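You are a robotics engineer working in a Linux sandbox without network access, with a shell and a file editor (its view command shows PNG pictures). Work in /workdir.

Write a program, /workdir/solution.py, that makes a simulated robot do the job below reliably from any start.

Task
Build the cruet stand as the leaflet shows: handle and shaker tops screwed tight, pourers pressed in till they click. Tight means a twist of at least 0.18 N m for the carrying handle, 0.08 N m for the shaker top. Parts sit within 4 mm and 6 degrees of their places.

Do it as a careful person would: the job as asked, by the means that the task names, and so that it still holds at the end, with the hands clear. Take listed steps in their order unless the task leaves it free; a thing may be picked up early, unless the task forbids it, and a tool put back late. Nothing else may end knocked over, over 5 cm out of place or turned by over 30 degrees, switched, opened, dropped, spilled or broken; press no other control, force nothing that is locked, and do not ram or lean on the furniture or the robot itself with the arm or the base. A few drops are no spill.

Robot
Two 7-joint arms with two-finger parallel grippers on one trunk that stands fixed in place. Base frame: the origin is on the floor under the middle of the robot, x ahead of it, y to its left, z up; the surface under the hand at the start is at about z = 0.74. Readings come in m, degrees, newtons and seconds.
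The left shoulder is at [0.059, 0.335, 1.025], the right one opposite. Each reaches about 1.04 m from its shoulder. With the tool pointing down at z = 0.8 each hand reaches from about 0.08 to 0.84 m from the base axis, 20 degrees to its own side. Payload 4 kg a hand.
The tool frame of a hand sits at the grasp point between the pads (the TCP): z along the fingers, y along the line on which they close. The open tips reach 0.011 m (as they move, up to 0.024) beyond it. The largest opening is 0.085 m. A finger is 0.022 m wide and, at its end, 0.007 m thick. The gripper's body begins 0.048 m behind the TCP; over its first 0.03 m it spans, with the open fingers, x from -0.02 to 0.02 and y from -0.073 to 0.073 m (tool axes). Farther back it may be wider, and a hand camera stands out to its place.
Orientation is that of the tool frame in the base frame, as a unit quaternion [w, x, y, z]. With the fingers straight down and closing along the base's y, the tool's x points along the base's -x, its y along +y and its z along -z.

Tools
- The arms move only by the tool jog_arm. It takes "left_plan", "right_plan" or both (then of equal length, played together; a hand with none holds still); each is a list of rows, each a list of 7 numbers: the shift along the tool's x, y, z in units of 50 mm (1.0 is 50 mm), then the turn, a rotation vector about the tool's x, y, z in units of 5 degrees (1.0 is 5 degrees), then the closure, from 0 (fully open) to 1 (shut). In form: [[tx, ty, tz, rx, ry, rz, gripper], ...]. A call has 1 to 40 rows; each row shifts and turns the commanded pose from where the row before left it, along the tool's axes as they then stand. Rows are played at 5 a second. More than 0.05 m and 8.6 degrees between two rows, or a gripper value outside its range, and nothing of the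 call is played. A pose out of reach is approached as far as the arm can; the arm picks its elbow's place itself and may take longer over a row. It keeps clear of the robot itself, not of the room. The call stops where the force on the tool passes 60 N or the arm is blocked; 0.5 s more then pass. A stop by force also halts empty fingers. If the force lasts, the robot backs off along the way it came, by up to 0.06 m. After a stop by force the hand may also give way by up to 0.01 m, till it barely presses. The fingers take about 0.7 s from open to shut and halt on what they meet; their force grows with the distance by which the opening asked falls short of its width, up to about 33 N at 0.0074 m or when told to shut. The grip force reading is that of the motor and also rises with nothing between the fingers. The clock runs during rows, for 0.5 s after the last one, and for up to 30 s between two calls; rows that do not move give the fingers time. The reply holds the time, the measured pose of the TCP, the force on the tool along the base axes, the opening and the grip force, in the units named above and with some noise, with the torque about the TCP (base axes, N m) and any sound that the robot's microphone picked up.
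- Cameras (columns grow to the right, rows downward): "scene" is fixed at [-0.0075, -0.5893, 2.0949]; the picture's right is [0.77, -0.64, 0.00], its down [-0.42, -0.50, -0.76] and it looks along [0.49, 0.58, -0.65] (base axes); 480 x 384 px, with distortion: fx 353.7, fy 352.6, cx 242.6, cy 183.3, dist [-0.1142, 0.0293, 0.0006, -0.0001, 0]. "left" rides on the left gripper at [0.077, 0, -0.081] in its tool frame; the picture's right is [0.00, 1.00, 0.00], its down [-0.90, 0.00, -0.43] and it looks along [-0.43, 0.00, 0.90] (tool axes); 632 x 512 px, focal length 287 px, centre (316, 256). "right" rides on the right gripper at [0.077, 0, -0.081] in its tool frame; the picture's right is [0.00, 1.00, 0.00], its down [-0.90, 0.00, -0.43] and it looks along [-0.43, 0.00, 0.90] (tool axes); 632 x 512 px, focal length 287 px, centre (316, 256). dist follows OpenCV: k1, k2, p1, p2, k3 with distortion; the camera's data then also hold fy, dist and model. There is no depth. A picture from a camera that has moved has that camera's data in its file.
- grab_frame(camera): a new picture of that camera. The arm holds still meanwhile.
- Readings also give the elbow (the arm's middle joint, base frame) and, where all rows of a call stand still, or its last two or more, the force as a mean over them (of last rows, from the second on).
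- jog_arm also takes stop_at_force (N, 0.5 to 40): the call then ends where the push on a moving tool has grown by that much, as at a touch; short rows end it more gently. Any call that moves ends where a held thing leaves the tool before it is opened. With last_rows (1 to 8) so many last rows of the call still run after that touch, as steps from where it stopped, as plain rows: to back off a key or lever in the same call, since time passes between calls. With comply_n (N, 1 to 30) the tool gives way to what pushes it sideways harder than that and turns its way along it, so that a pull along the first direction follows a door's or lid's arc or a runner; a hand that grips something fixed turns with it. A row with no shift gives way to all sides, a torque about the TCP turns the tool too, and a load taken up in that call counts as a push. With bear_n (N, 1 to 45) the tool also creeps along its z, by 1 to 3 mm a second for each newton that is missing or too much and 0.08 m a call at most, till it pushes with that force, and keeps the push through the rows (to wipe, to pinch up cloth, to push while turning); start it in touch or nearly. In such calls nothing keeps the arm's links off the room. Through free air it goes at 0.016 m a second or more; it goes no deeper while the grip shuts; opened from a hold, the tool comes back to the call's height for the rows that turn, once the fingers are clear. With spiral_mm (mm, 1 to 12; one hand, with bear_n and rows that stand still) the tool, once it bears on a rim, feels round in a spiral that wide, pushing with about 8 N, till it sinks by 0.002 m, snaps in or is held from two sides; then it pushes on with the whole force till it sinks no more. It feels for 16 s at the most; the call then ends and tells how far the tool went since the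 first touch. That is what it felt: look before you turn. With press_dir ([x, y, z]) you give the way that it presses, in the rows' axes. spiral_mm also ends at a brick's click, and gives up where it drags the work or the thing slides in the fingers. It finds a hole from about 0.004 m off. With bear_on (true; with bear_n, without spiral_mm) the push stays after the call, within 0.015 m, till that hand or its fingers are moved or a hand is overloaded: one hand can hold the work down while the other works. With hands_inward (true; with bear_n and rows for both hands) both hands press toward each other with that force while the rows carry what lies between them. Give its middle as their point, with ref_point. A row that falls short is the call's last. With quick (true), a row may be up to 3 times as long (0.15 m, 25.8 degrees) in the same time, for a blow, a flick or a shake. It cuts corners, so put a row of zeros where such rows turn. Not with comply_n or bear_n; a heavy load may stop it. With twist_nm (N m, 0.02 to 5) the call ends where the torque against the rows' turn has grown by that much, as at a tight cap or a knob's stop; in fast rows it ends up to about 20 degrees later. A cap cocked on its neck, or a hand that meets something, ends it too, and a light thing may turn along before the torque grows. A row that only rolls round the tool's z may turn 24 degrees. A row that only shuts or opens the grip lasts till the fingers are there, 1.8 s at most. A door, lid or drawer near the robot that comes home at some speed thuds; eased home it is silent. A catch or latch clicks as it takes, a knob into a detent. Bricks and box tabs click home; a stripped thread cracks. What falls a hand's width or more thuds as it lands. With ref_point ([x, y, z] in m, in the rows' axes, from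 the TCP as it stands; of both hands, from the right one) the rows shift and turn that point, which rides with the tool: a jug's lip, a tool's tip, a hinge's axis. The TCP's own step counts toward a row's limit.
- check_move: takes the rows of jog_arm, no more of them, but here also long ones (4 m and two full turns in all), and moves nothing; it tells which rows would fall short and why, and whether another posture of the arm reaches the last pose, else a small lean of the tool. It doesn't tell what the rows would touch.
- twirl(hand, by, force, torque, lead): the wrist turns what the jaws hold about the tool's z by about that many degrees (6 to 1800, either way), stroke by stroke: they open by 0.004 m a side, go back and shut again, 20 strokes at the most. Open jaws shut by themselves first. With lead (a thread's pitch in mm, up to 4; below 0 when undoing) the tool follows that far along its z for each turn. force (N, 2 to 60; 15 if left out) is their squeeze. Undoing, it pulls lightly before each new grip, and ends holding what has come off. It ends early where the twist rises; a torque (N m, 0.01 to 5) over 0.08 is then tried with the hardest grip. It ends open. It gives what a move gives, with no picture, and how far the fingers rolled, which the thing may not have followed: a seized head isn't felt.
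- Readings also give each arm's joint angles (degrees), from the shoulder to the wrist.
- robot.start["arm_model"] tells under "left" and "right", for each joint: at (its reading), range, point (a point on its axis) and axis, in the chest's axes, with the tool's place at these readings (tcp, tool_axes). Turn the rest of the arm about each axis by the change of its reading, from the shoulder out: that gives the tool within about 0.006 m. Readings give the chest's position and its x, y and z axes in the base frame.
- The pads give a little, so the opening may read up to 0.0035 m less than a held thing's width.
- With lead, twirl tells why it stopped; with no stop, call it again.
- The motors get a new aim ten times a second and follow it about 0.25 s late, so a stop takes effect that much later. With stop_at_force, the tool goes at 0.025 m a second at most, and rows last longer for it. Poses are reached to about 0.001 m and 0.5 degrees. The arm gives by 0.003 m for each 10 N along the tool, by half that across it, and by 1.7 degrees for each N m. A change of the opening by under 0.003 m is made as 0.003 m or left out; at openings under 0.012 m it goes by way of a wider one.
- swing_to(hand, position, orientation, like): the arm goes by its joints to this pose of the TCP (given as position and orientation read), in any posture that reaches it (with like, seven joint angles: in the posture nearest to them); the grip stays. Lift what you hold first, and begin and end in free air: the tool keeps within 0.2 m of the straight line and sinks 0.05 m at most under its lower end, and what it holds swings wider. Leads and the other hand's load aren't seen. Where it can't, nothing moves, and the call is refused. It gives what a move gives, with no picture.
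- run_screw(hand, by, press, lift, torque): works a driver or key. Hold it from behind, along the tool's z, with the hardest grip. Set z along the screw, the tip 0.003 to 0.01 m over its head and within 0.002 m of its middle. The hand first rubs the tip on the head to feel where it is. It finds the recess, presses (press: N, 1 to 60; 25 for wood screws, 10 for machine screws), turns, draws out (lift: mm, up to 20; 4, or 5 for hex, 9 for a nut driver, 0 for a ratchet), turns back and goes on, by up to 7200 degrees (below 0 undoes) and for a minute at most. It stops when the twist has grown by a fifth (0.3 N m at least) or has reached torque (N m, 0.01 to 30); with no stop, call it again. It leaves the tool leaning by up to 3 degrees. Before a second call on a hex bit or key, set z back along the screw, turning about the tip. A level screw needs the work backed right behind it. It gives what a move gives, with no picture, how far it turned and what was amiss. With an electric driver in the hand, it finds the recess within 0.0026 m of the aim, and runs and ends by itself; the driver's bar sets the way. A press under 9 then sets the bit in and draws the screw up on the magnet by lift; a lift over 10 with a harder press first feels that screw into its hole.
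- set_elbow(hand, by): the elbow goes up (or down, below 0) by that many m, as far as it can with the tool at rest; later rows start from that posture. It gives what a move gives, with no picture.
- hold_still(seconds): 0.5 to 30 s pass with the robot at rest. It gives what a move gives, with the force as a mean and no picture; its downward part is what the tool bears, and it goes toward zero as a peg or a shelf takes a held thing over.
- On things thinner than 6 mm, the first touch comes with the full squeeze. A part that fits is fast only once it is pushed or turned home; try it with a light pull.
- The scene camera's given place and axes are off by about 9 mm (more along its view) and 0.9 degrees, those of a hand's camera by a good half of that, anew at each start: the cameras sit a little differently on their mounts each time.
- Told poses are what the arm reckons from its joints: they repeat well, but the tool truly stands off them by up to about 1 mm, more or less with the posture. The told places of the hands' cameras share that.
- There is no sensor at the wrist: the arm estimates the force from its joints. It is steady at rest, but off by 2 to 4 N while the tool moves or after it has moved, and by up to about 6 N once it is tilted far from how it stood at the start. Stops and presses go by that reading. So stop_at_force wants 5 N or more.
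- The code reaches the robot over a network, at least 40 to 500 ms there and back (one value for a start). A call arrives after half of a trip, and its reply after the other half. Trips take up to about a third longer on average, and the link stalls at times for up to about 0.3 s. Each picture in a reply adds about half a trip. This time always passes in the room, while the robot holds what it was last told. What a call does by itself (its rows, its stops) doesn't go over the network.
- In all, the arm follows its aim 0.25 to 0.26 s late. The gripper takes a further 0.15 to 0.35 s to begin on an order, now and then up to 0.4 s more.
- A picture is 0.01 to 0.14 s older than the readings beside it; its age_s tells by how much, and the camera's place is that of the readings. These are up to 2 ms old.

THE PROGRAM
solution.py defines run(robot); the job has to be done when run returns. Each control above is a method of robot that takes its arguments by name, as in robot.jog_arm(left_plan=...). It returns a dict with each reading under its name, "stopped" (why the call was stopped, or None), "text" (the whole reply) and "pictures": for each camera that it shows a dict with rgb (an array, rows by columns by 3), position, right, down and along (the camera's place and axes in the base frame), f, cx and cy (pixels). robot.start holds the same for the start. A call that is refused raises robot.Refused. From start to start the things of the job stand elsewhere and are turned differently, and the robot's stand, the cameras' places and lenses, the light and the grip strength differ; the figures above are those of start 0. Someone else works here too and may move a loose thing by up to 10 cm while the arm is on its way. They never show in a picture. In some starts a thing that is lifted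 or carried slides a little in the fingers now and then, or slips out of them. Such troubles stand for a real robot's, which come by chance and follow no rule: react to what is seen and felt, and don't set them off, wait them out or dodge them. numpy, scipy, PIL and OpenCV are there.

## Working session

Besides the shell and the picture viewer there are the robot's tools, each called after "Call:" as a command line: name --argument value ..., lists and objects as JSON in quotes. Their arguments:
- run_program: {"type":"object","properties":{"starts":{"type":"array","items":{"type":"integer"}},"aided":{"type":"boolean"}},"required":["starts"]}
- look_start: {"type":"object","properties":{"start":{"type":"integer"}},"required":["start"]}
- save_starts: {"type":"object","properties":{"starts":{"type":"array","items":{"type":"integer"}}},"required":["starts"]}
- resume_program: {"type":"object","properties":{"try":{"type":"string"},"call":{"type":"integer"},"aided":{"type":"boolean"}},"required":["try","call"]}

Start 0 reads:
time_s: 0.0
left_position: [0.4981, 0.2164, 0.9873]
left_orientation: [-0.002, -0.002, 1.0, -0.002]
left_force: [0.0, 0.0, 0.0]
left_wrist_torque: [0.0, 0.0, 0.0]
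left_grip_width: 0.0853
left_grasp_force: 0.0
left_joint angles: [-12.5, 28.2, -41.1, 88.2, 18.9, 71.0, 148.3]
left_elbow: [0.2489, 0.379, 1.398]
right_position: [0.49, -0.2359, 1.0457]
right_orientation: [0.001, 0.0, 1.0, 0.0]
right_force: [0.0, 0.0, 0.0]
right_wrist_torque: [0.0, 0.0, 0.0]
right_grip_width: 0.0853
right_grasp_force: 0.0
right_joint angles: [-26.9, 31.6, -65.7, 82.8, 28.8, 83.7, 141.4]
right_elbow: [0.248, -0.4361, 1.3859]
chest position: [-0.0001, 0.0001, 1.025]
chest axes: [[1.0, 0.0, 0.0], [0.0, 1.0, 0.0], [0.0, 0.0, 1.0]]
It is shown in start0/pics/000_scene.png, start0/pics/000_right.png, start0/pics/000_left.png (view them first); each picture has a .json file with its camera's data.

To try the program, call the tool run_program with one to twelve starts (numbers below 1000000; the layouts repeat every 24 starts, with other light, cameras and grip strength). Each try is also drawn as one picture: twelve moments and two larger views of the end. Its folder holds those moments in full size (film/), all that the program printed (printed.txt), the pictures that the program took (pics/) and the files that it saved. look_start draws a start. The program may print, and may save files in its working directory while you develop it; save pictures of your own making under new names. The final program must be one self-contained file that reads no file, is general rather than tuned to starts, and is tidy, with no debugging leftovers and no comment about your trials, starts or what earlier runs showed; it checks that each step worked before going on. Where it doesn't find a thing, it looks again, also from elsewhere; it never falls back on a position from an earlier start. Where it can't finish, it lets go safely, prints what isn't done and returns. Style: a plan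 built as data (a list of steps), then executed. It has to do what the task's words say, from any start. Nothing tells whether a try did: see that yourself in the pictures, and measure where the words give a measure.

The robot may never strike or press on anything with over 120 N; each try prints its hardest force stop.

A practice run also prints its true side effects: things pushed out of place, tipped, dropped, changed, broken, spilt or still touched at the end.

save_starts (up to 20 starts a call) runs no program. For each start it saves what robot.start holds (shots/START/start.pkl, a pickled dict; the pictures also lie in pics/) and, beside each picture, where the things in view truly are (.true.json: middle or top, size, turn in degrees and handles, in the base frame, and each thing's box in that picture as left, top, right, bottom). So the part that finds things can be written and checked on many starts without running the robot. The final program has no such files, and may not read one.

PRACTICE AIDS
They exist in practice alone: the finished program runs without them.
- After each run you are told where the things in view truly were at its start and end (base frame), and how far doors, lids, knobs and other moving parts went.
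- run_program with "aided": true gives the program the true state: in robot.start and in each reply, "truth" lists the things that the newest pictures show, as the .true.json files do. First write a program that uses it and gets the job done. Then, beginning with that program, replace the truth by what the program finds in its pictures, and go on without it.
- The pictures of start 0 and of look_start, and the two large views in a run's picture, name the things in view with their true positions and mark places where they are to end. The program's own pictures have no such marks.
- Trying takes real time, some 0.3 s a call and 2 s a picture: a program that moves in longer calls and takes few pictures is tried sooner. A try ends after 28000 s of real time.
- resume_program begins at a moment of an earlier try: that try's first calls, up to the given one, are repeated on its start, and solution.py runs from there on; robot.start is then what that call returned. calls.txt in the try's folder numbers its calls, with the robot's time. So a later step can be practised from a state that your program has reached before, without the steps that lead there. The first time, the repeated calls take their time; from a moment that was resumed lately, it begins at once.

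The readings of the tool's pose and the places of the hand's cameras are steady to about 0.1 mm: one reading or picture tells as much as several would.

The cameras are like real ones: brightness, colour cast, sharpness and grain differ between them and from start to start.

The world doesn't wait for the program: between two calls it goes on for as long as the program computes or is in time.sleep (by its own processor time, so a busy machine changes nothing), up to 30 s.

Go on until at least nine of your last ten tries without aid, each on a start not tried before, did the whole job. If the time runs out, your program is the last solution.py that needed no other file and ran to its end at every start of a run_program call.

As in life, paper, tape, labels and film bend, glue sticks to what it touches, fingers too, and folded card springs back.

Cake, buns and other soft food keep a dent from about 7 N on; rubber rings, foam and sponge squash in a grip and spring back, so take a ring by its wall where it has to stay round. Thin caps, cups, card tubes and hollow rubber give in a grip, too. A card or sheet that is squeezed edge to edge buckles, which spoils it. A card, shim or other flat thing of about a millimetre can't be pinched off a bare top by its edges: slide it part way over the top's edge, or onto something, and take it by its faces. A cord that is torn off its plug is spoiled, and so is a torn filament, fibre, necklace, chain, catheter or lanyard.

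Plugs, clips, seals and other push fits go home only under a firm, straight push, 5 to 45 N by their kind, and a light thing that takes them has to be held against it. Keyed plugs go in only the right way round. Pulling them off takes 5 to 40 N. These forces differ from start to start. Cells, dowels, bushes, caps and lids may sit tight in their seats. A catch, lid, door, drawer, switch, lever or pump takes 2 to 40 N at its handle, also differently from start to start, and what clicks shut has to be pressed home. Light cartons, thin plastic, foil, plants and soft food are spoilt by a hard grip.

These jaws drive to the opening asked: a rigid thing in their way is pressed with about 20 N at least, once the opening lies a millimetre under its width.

```bash
cd /workdir; ls -laR . | head -50; cat start0/pics/*.json; nproc; free -g; python3 -V
```

```text
.:
total 16
drwxr-xr-x  4 agent agent 4096 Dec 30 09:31 .
drwxr-xr-x 22 root  root  4096 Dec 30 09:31 ..
drwxr-xr-x  2 agent agent 4096 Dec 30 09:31 pics
drwxr-xr-x  3 agent agent 4096 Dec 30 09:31 start0

./pics:
total 8
drwxr-xr-x 2 agent agent 4096 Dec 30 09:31 .
drwxr-xr-x 4 agent agent 4096 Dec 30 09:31 ..

./start0:
total 12
drwxr-xr-x 3 agent agent 4096 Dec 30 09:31 .
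drwxr-xr-x 4 agent agent 4096 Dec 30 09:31 ..
drwxr-xr-x 2 agent agent 4096 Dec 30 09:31 pics

./start0/pics:
total 1100
drwxr-xr-x 2 agent agent   4096 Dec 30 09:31 .
drwxr-xr-x 3 agent agent   4096 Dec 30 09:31 ..
-rw-r--r-- 1 agent agent    196 Jan  1  1970 000_left.json
-rw-r--r-- 1 agent agent 377152 Jan  1  1970 000_left.png
-rw-r--r-- 1 agent agent    197 Jan  1  1970 000_right.json
-rw-r--r-- 1 agent agent 403738 Jan  1  1970 000_right.png
-rw-r--r-- 1 agent agent    279 Jan  1  1970 000_scene.json
-rw-r--r-- 1 agent agent 319390 Jan  1  1970 000_scene.png
{"position": [0.4219, 0.2164, 1.0702], "right": [-0.0046, 1.0, -0.0031], "down": [0.9036, 0.0054, 0.4284], "along": [0.4284, -0.0008, -0.9036], "f": 287.2, "cx": 316.0, "cy": 256.0, "age_s": 0.04}{"position": [0.4129, -0.2363, 1.1277], "right": [-0.0004, 1.0, 0.0012], "down": [0.9013, -0.0002, 0.4333], "along": [0.4333, 0.0012, -0.9013], "f": 287.2, "cx": 316.0, "cy": 256.0, "age_s": 0.029}{"position": [-0.0075, -0.5893, 2.0949], "right": [0.7679, -0.6405, 0.0], "down": [-0.4177, -0.5008, -0.7581], "along": [0.4856, 0.5822, -0.6521], "f": 353.7, "cx": 242.6, "cy": 183.3, "fy": 352.6, "dist": [-0.1142, 0.0293, 0.0006, -0.0001, 0], "model": "radial", "age_s": 0.114}2
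               total        used        free      shared  buff/cache   available
Mem:               3           0           3           0           0           3
Swap:              0           0           0
Python 3.13.15
```

View /workdir/start0/pics/000_scene.png

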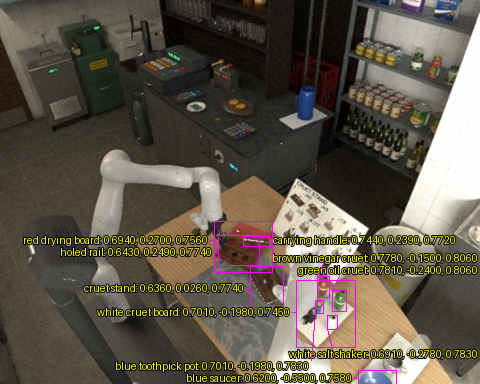

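View /workdir/start0/pics/000_right.png

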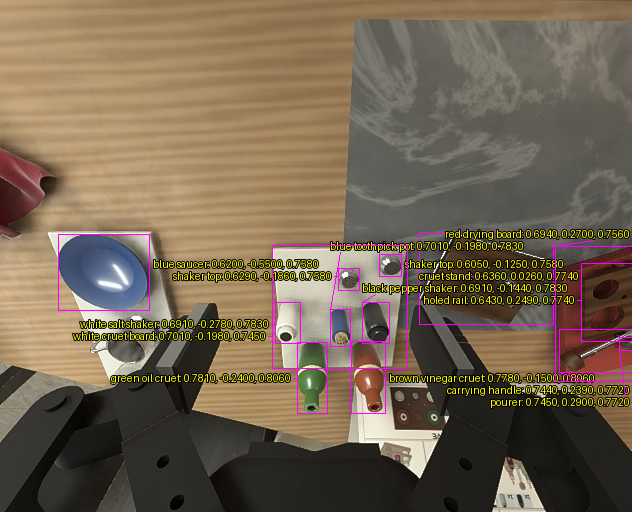

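View /workdir/start0/pics/000_left.png

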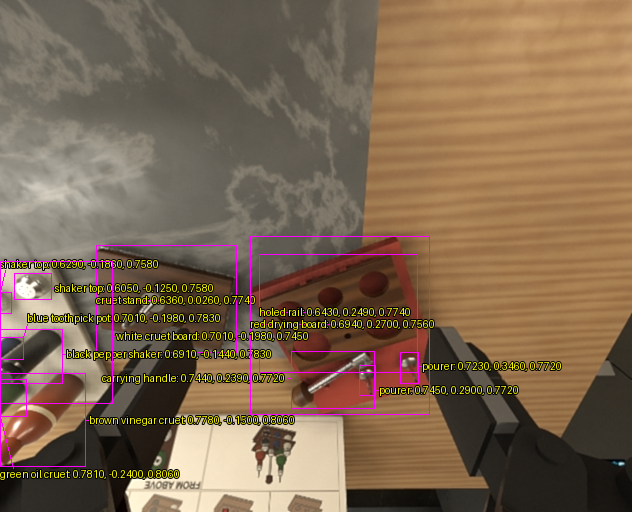

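Call:
save_starts --starts '[0,1,2,3,4,5,6,7,8,9,10,11,12,13,14,15,16,17,18,19]'

```text
shots/0: start.pkl, pics/000_scene.true.json, pics/000_right.true.json, pics/000_left.true.json
shots/1: start.pkl, pics/000_scene.true.json, pics/000_right.true.json, pics/000_left.true.json
shots/2: start.pkl, pics/000_scene.true.json, pics/000_right.true.json, pics/000_left.true.json
shots/3: start.pkl, pics/000_scene.true.json, pics/000_right.true.json, pics/000_left.true.json
shots/4: start.pkl, pics/000_scene.true.json, pics/000_right.true.json, pics/000_left.true.json
shots/5: start.pkl, pics/000_scene.true.json, pics/000_right.true.json, pics/000_left.true.json
shots/6: start.pkl, pics/000_scene.true.json, pics/000_right.true.json, pics/000_left.true.json
shots/7: start.pkl, pics/000_scene.true.json, pics/000_right.true.json, pics/000_left.true.json
shots/8: start.pkl, pics/000_scene.true.json, pics/000_right.true.json, pics/000_left.true.json
shots/9: start.pkl, pics/000_scene.true.json, pics/000_right.true.json, pics/000_left.true.json
shots/10: start.pkl, pics/000_scene.true.json, pics/000_right.true.json, pics/000_left.true.json
shots/11: start.pkl, pics/000_scene.true.json, pics/000_right.true.json, pics/000_left.true.json
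shots/12: start.pkl, pics/000_scene.true.json, pics/000_right.true.json, pics/000_left.true.json
shots/13: start.pkl, pics/000_scene.true.json, pics/000_right.true.json, pics/000_left.true.json
shots/14: start.pkl, pics/000_scene.true.json, pics/000_right.true.json, pics/000_left.true.json
shots/15: start.pkl, pics/000_scene.true.json, pics/000_right.true.json, pics/000_left.true.json
shots/16: start.pkl, pics/000_scene.true.json, pics/000_right.true.json, pics/000_left.true.json
shots/17: start.pkl, pics/000_scene.true.json, pics/000_right.true.json, pics/000_left.true.json
shots/18: start.pkl, pics/000_scene.true.json, pics/000_right.true.json, pics/000_left.true.json
shots/19: start.pkl, pics/000_scene.true.json, pics/000_right.true.json, pics/000_left.true.json
```

Call:
save_starts --starts '[20,21,22,23]'

```text
shots/20: start.pkl, pics/000_scene.true.json, pics/000_right.true.json, pics/000_left.true.json
shots/21: start.pkl, pics/000_scene.true.json, pics/000_right.true.json, pics/000_left.true.json
shots/22: start.pkl, pics/000_scene.true.json, pics/000_right.true.json, pics/000_left.true.json
shots/23: start.pkl, pics/000_scene.true.json, pics/000_right.true.json, pics/000_left.true.json
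```

Call:
look_start --start 1

```text
time_s: 0.0
left_position: [0.5375, 0.0838, 0.9908]
left_orientation: [0.001, 0.002, 1.0, 0.0]
left_force: [0.0, 0.0, 0.0]
left_wrist_torque: [0.0, 0.0, 0.0]
left_grip_width: 0.0851
left_grasp_force: 0.1
left_joint angles: [12.0, 36.5, -28.8, 69.8, 17.1, 77.7, 140.7]
left_elbow: [0.304, 0.285, 1.365]
right_position: [0.512, -0.3614, 1.014]
right_orientation: [0.0, 0.0, 1.0, 0.0]
right_force: [0.0, 0.0, 0.0]
right_wrist_torque: [0.0, 0.0, 0.0]
right_grip_width: 0.0851
right_grasp_force: 0.1
right_joint angles: [30.1, 26.8, 52.7, 87.3, -21.6, 76.6, -155.3]
right_elbow: [0.2322, -0.2389, 1.398]
chest position: [-0.0001, 0.0001, 1.0248]
chest axes: [[1.0, 0.0, 0.0], [0.0, 1.0, 0.0], [0.0, 0.0, 1.0]]
pictures: runs/003_start1/pics/000_scene.png, runs/003_start1/pics/000_right.png, runs/003_start1/pics/000_left.png
```

```bash
cd /workdir; ls -R shots/0 runs; for c in scene left right; do python3 -c "
import json
d=json.load(open('shots/0/pics/000_$c.true.json'))
print(type(d))
for x in (d if isinstance(d,list) else d.items()): print(x)
"; done; python3 -c "
import pickle
d=pickle.load(open('shots/0/start.pkl','rb'))
for k,v in d.items():
    if k=='pictures':
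        for c,p in v.items(): print(c,{a:(b.shape if a=='rgb' else b) for a,b in p.items()})
    else: print(k,repr(v))
"
```

```text
runs:
003_start1

runs/003_start1:
pics

runs/003_start1/pics:
000_left.json
000_left.png
000_right.json
000_right.png
000_scene.json
000_scene.png

shots/0:
pics
start.pkl

shots/0/pics:
000_left.json
000_left.png
000_left.true.json
000_right.json
000_right.png
000_right.true.json
000_scene.json
000_scene.png
000_scene.true.json
<class 'dict'>
('time_s', 0.0)
('things', [{'name': 'cruet stand', 'centre': [0.636, 0.026, 0.774], 'size': [0.16, 0.12, 0.068], 'yaw': 74.0, 'tilt': 0, 'foot_top_z': [0.74, 0.808], 'box': [250, 266, 283, 305]}, {'name': 'holed rail', 'centre': [0.643, 0.249, 0.774], 'size': [0.16, 0.12, 0.008], 'yaw': -68.0, 'tilt': 0, 'foot_top_z': [0.77, 0.778], 'box': [218, 235, 259, 265]}, {'name': 'green oil cruet', 'centre': [0.781, -0.24, 0.806], 'size': [0.046, 0.046, 0.112], 'yaw': -88.0, 'tilt': 0, 'foot_top_z': [0.75, 0.862], 'box': [332, 290, 346, 311]}, {'name': 'brown vinegar cruet', 'centre': [0.778, -0.15, 0.806], 'size': [0.046, 0.046, 0.112], 'yaw': -88.0, 'tilt': 0, 'foot_top_z': [0.75, 0.862], 'box': [317, 276, 329, 297]}, {'name': 'white salt shaker', 'centre': [0.691, -0.278, 0.783], 'size': [0.033, 0.033, 0.066], 'yaw': -126.0, 'tilt': 0, 'foot_top_z': [0.75, 0.816], 'box': [327, 315, 337, 329]}, {'name': 'black pepper shaker', 'centre': [0.691, -0.144, 0.783], 'size': [0.033, 0.033, 0.066], 'yaw': 117.0, 'tilt': 0, 'foot_top_z': [0.75, 0.816]}, {'name': 'blue toothpick pot', 'centre': [0.701, -0.198, 0.783], 'size': [0.028, 0.028, 0.066], 'yaw': -88.0, 'tilt': 0, 'foot_top_z': [0.75, 0.816], 'box': [315, 300, 323, 313]}, {'name': 'carrying handle', 'centre': [0.744, 0.239, 0.772], 'size': [0.03, 0.03, 0.127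], 'yaw': -144.0, 'tilt': 88, 'foot_top_z': [0.749, 0.794], 'box': [243, 236, 269, 246]}, {'name': 'pourer', 'centre': [0.723, 0.346, 0.772], 'size': [0.021, 0.021, 0.052], 'yaw': -68.0, 'tilt': 0, 'foot_top_z': [0.746, 0.798]}, {'name': 'pourer', 'centre': [0.745, 0.29, 0.772], 'size': [0.021, 0.021, 0.052], 'yaw': -68.0, 'tilt': 0, 'foot_top_z': [0.746, 0.798]}, {'name': 'shaker top', 'centre': [0.629, -0.186, 0.758], 'size': [0.03, 0.03, 0.017], 'yaw': -118.0, 'tilt': 0, 'foot_top_z': [0.75, 0.767]}, {'name': 'shaker top', 'centre': [0.605, -0.125, 0.758], 'size': [0.03, 0.03, 0.017], 'yaw': 74.0, 'tilt': 0, 'foot_top_z': [0.75, 0.767]}, {'name': 'red drying board', 'centre': [0.694, 0.27, 0.756], 'size': [0.19, 0.24, 0.032], 'yaw': -68.0, 'tilt': 0, 'foot_top_z': [0.74, 0.772], 'box': [214, 221, 272, 272]}, {'name': 'white cruet board', 'centre': [0.701, -0.198, 0.745], 'size': [0.2, 0.24, 0.01], 'yaw': -88.0, 'tilt': 0, 'foot_top_z': [0.74, 0.75], 'box': [296, 280, 355, 347]}, {'name': 'blue saucer', 'centre': [0.62, -0.55, 0.758], 'size': [0.13, 0.13, 0.016], 'yaw': -90.0, 'tilt': 0, 'foot_top_z': [0.75, 0.766], 'box': [358, 370, 396, 393]}])
<class 'dict'>
('time_s', 0.0)
('things', [{'name': 'cruet stand', 'centre': [0.636, 0.026, 0.774], 'size': [0.16, 0.12, 0.068], 'yaw': 74.0, 'tilt': 0, 'foot_top_z': [0.74, 0.808], 'box': [96, 245, 236, 352]}, {'name': 'holed rail', 'centre': [0.643, 0.249, 0.774], 'size': [0.16, 0.12, 0.008], 'yaw': -68.0, 'tilt': 0, 'foot_top_z': [0.77, 0.778], 'box': [259, 254, 417, 372]}, {'name': 'green oil cruet', 'centre': [0.781, -0.24, 0.806], 'size': [0.046, 0.046, 0.112], 'yaw': -88.0, 'tilt': 0, 'foot_top_z': [0.75, 0.862], 'box': [0, 379, 26, 416]}, {'name': 'brown vinegar cruet', 'centre': [0.778, -0.15, 0.806], 'size': [0.046,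 0.046, 0.112], 'yaw': -88.0, 'tilt': 0, 'foot_top_z': [0.75, 0.862], 'box': [0, 373, 85, 466]}, {'name': 'white salt shaker', 'centre': [0.691, -0.278, 0.783], 'size': [0.033, 0.033, 0.066], 'yaw': -126.0, 'tilt': 0, 'foot_top_z': [0.75, 0.816]}, {'name': 'black pepper shaker', 'centre': [0.691, -0.144, 0.783], 'size': [0.033, 0.033, 0.066], 'yaw': 117.0, 'tilt': 0, 'foot_top_z': [0.75, 0.816], 'box': [0, 329, 62, 383]}, {'name': 'blue toothpick pot', 'centre': [0.701, -0.198, 0.783], 'size': [0.028, 0.028, 0.066], 'yaw': -88.0, 'tilt': 0, 'foot_top_z': [0.75, 0.816], 'box': [0, 337, 23, 359]}, {'name': 'carrying handle', 'centre': [0.744, 0.239, 0.772], 'size': [0.03, 0.03, 0.127], 'yaw': -144.0, 'tilt': 88, 'foot_top_z': [0.749, 0.794], 'box': [291, 351, 374, 408]}, {'name': 'pourer', 'centre': [0.723, 0.346, 0.772], 'size': [0.021, 0.021, 0.052], 'yaw': -68.0, 'tilt': 0, 'foot_top_z': [0.746, 0.798], 'box': [400, 352, 418, 383]}, {'name': 'pourer', 'centre': [0.745, 0.29, 0.772], 'size': [0.021, 0.021, 0.052], 'yaw': -68.0, 'tilt': 0, 'foot_top_z': [0.746, 0.798], 'box': [359, 365, 375, 395]}, {'name': 'shaker top', 'centre': [0.629, -0.186, 0.758], 'size': [0.03, 0.03, 0.017], 'yaw': -118.0, 'tilt': 0, 'foot_top_z': [0.75, 0.767], 'box': [0, 292, 11, 313]}, {'name': 'shaker top', 'centre': [0.605, -0.125, 0.758], 'size': [0.03, 0.03, 0.017], 'yaw': 74.0, 'tilt': 0, 'foot_top_z': [0.75, 0.767], 'box': [14, 273, 51, 299]}, {'name': 'red drying board', 'centre': [0.694, 0.27, 0.756], 'size': [0.19, 0.24, 0.032], 'yaw': -68.0, 'tilt': 0, 'foot_top_z': [0.74, 0.772], 'box': [250, 236, 429, 414]}, {'name': 'white cruet board', 'centre': [0.701, -0.198, 0.745], 'size': [0.2, 0.24, 0.01], 'yaw': -88.0, 'tilt': 0, 'foot_top_z': [0.74, 0.75], 'box': [0, 261, 112, 403]}, {'name':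 'blue saucer', 'centre': [0.62, -0.55, 0.758], 'size': [0.13, 0.13, 0.016], 'yaw': -90.0, 'tilt': 0, 'foot_top_z': [0.75, 0.766]}])
<class 'dict'>
('time_s', 0.0)
('things', [{'name': 'cruet stand', 'centre': [0.636, 0.026, 0.774], 'size': [0.16, 0.12, 0.068], 'yaw': 74.0, 'tilt': 0, 'foot_top_z': [0.74, 0.808], 'box': [419, 232, 553, 324]}, {'name': 'holed rail', 'centre': [0.643, 0.249, 0.774], 'size': [0.16, 0.12, 0.008], 'yaw': -68.0, 'tilt': 0, 'foot_top_z': [0.77, 0.778], 'box': [581, 263, 632, 341]}, {'name': 'green oil cruet', 'centre': [0.781, -0.24, 0.806], 'size': [0.046, 0.046, 0.112], 'yaw': -88.0, 'tilt': 0, 'foot_top_z': [0.75, 0.862], 'box': [297, 342, 327, 413]}, {'name': 'brown vinegar cruet', 'centre': [0.778, -0.15, 0.806], 'size': [0.046, 0.046, 0.112], 'yaw': -88.0, 'tilt': 0, 'foot_top_z': [0.75, 0.862], 'box': [351, 341, 385, 413]}, {'name': 'white salt shaker', 'centre': [0.691, -0.278, 0.783], 'size': [0.033, 0.033, 0.066], 'yaw': -126.0, 'tilt': 0, 'foot_top_z': [0.75, 0.816], 'box': [275, 302, 300, 343]}, {'name': 'black pepper shaker', 'centre': [0.691, -0.144, 0.783], 'size': [0.033, 0.033, 0.066], 'yaw': 117.0, 'tilt': 0, 'foot_top_z': [0.75, 0.816], 'box': [362, 302, 389, 343]}, {'name': 'blue toothpick pot', 'centre': [0.701, -0.198, 0.783], 'size': [0.028, 0.028, 0.066], 'yaw': -88.0, 'tilt': 0, 'foot_top_z': [0.75, 0.816], 'box': [330, 309, 350, 346]}, {'name': 'carrying handle', 'centre': [0.744, 0.239, 0.772], 'size': [0.03, 0.03, 0.127], 'yaw': -144.0, 'tilt': 88, 'foot_top_z': [0.749, 0.794], 'box': [559, 329, 632, 372]}, {'name': 'pourer', 'centre': [0.723, 0.346, 0.772], 'size': [0.021, 0.021, 0.052], 'yaw': -68.0, 'tilt': 0, 'foot_top_z': [0.746, 0.798]}, {'name': 'pourer', 'centre': [0.745, 0.29, 0.772], 'size': [0.021, 0.021,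 0.052], 'yaw': -68.0, 'tilt': 0, 'foot_top_z': [0.746, 0.798], 'box': [619, 337, 632, 350]}, {'name': 'shaker top', 'centre': [0.629, -0.186, 0.758], 'size': [0.03, 0.03, 0.017], 'yaw': -118.0, 'tilt': 0, 'foot_top_z': [0.75, 0.767], 'box': [338, 268, 359, 290]}, {'name': 'shaker top', 'centre': [0.605, -0.125, 0.758], 'size': [0.03, 0.03, 0.017], 'yaw': 74.0, 'tilt': 0, 'foot_top_z': [0.75, 0.767], 'box': [379, 254, 401, 276]}, {'name': 'red drying board', 'centre': [0.694, 0.27, 0.756], 'size': [0.19, 0.24, 0.032], 'yaw': -68.0, 'tilt': 0, 'foot_top_z': [0.74, 0.772], 'box': [555, 246, 632, 381]}, {'name': 'white cruet board', 'centre': [0.701, -0.198, 0.745], 'size': [0.2, 0.24, 0.01], 'yaw': -88.0, 'tilt': 0, 'foot_top_z': [0.74, 0.75], 'box': [272, 245, 407, 368]}, {'name': 'blue saucer', 'centre': [0.62, -0.55, 0.758], 'size': [0.13, 0.13, 0.016], 'yaw': -90.0, 'tilt': 0, 'foot_top_z': [0.75, 0.766], 'box': [58, 234, 149, 310]}])
stopped None
text 'time_s: 0.0\nleft_position: [0.4981, 0.2164, 0.9873]\nleft_orientation: [-0.002, -0.002, 1.0, -0.002]\nleft_force: [0.0, 0.0, 0.0]\nleft_wrist_torque: [0.0, 0.0, 0.0]\nleft_grip_width: 0.0853\nleft_grasp_force: 0.0\nleft_joint angles: [-12.5, 28.2, -41.1, 88.2, 18.9, 71.0, 148.3]\nleft_elbow: [0.2489, 0.379, 1.398]\nright_position: [0.49, -0.2359, 1.0457]\nright_orientation: [0.001, 0.0, 1.0, 0.0]\nright_force: [0.0, 0.0, 0.0]\nright_wrist_torque: [0.0, 0.0, 0.0]\nright_grip_width: 0.0853\nright_grasp_force: 0.0\nright_joint angles: [-26.9, 31.6, -65.7, 82.8, 28.8, 83.7, 141.4]\nright_elbow: [0.248, -0.4361, 1.3859]\nchest position: [-0.0001, 0.0001, 1.025]\nchest axes: [[1.0, 0.0, 0.0], [0.0, 1.0, 0.0], [0.0, 0.0, 1.0]]'
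time_s 0.0
left_position [0.4981, 0.2164, 0.9873]
left_orientation [-0.002, -0.002, 1.0, -0.002]
left_force [0.0, 0.0, 0.0]
left_wrist_torque [0.0, 0.0, 0.0]
left_grip_width 0.0853
left_grasp_force 0.0
left_joint angles [-12.5, 28.2, -41.1, 88.2, 18.9, 71.0, 148.3]
left_elbow [0.2489, 0.379, 1.398]
right_position [0.49, -0.2359, 1.0457]
right_orientation [0.001, 0.0, 1.0, 0.0]
right_force [0.0, 0.0, 0.0]
right_wrist_torque [0.0, 0.0, 0.0]
right_grip_width 0.0853
right_grasp_force 0.0
right_joint angles [-26.9, 31.6, -65.7, 82.8, 28.8, 83.7, 141.4]
right_elbow [0.248, -0.4361, 1.3859]
chest position [-0.0001, 0.0001, 1.025]
chest axes [[1.0, 0.0, 0.0], [0.0, 1.0, 0.0], [0.0, 0.0, 1.0]]
scene {'position': array([-0.0075, -0.5893,  2.0949]), 'right': array([ 0.7679, -0.6405,  0.    ]), 'down': array([-0.4177, -0.5008, -0.7581]), 'along': array([ 0.4856,  0.5822, -0.6521]), 'f': 353.7, 'cx': 242.6, 'cy': 183.3, 'fy': 352.6, 'dist': array([-1.142e-01,  2.930e-02,  6.000e-04, -1.000e-04,  0.000e+00]), 'model': 'radial', 'age_s': 0.114, 'rgb': (384, 480, 3)}
right {'position': array([ 0.4129, -0.2363,  1.1277]), 'right': array([-4.0e-04,  1.0e+00,  1.2e-03]), 'down': array([ 9.013e-01, -2.000e-04,  4.333e-01]), 'along': array([ 0.4333,  0.0012, -0.9013]), 'f': 287.2, 'cx': 316.0, 'cy': 256.0, 'age_s': 0.029, 'rgb': (512, 632, 3)}
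left {'position': array([0.4219, 0.2164, 1.0702]), 'right': array([-0.0046,  1.    , -0.0031]), 'down': array([0.9036, 0.0054, 0.4284]), 'along': array([ 4.284e-01, -8.000e-04, -9.036e-01]), 'f': 287.2, 'cx': 316.0, 'cy': 256.0, 'age_s': 0.04, 'rgb': (512, 632, 3)}
arm_model {'left': {'at': [-12.51, 28.17, -41.15, 88.17, 18.9, 70.96, 148.32], 'range': [[-175.0, 175.0], [-126.0, 126.0], [-175.0, 175.0], [2.0, 145.0], [-175.0, 175.0], [-117.0, 117.0], [-175.0, 175.0]], 'point': [[0.06, 0.33, -0.1284], [0.0588, 0.3352, 0.0], [0.1544, 0.363, 0.1855], [0.2488, 0.379, 0.3729], [0.414, 0.2704, 0.3067], [0.4992, 0.2178, 0.2721], [0.4985, 0.217, 0.1046]], 'axis': [[0.0, 0.0, -1.0], [-0.2167, 0.9762, 0.0], [0.4608, 0.1023, 0.8816], [0.4031, 0.8608, -0.3106], [0.805, -0.495, -0.3271], [0.5224, 0.8527, -0.0048], [-0.0033, -0.0036, -1.0]], 'slides': [False, False, False, False, False, False, False], 'tcp': [0.4981, 0.2165, -0.0374], 'tool_axes': [[-1.0, -0.0032, 0.0033], [-0.0033, 1.0, -0.0036], [-0.0033, -0.0036, -1.0]]}, 'right': {'at': [-26.93, 31.61, -65.74, 82.84, 28.78, 83.7, 141.39], 'range': [[-175.0, 175.0], [-126.0, 126.0], [-175.0, 175.0], [2.0, 145.0], [-175.0, 175.0], [-117.0, 117.0], [-175.0, 175.0]], 'point': [[0.06, -0.33, -0.1284], [0.0576, -0.3348, 0.0], [0.153, -0.3904, 0.1792], [0.2481, -0.4358, 0.3614], [0.4069, -0.302, 0.342], [0.4891, -0.2362, 0.3306], [0.4894, -0.236, 0.1632]], 'axis': [[0.0, 0.0, 1.0], [0.4528, 0.8916, 0.0], [-0.4673, 0.2374, -0.8516], [-0.5062, 0.7179, 0.4779], [-0.7774, -0.6197, 0.1075], [-0.6234, 0.7819, -0.0008], [-0.0023, -0.0008, 1.0]], 'slides': [False, False, False, False, False, False, False], 'tcp': [0.4897, -0.2359, 0.0211], 'tool_axes': [[-1.0, 0.0007, -0.0023], [0.0007, 1.0, 0.0008], [0.0023, 0.0008, -1.0]]}}
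```

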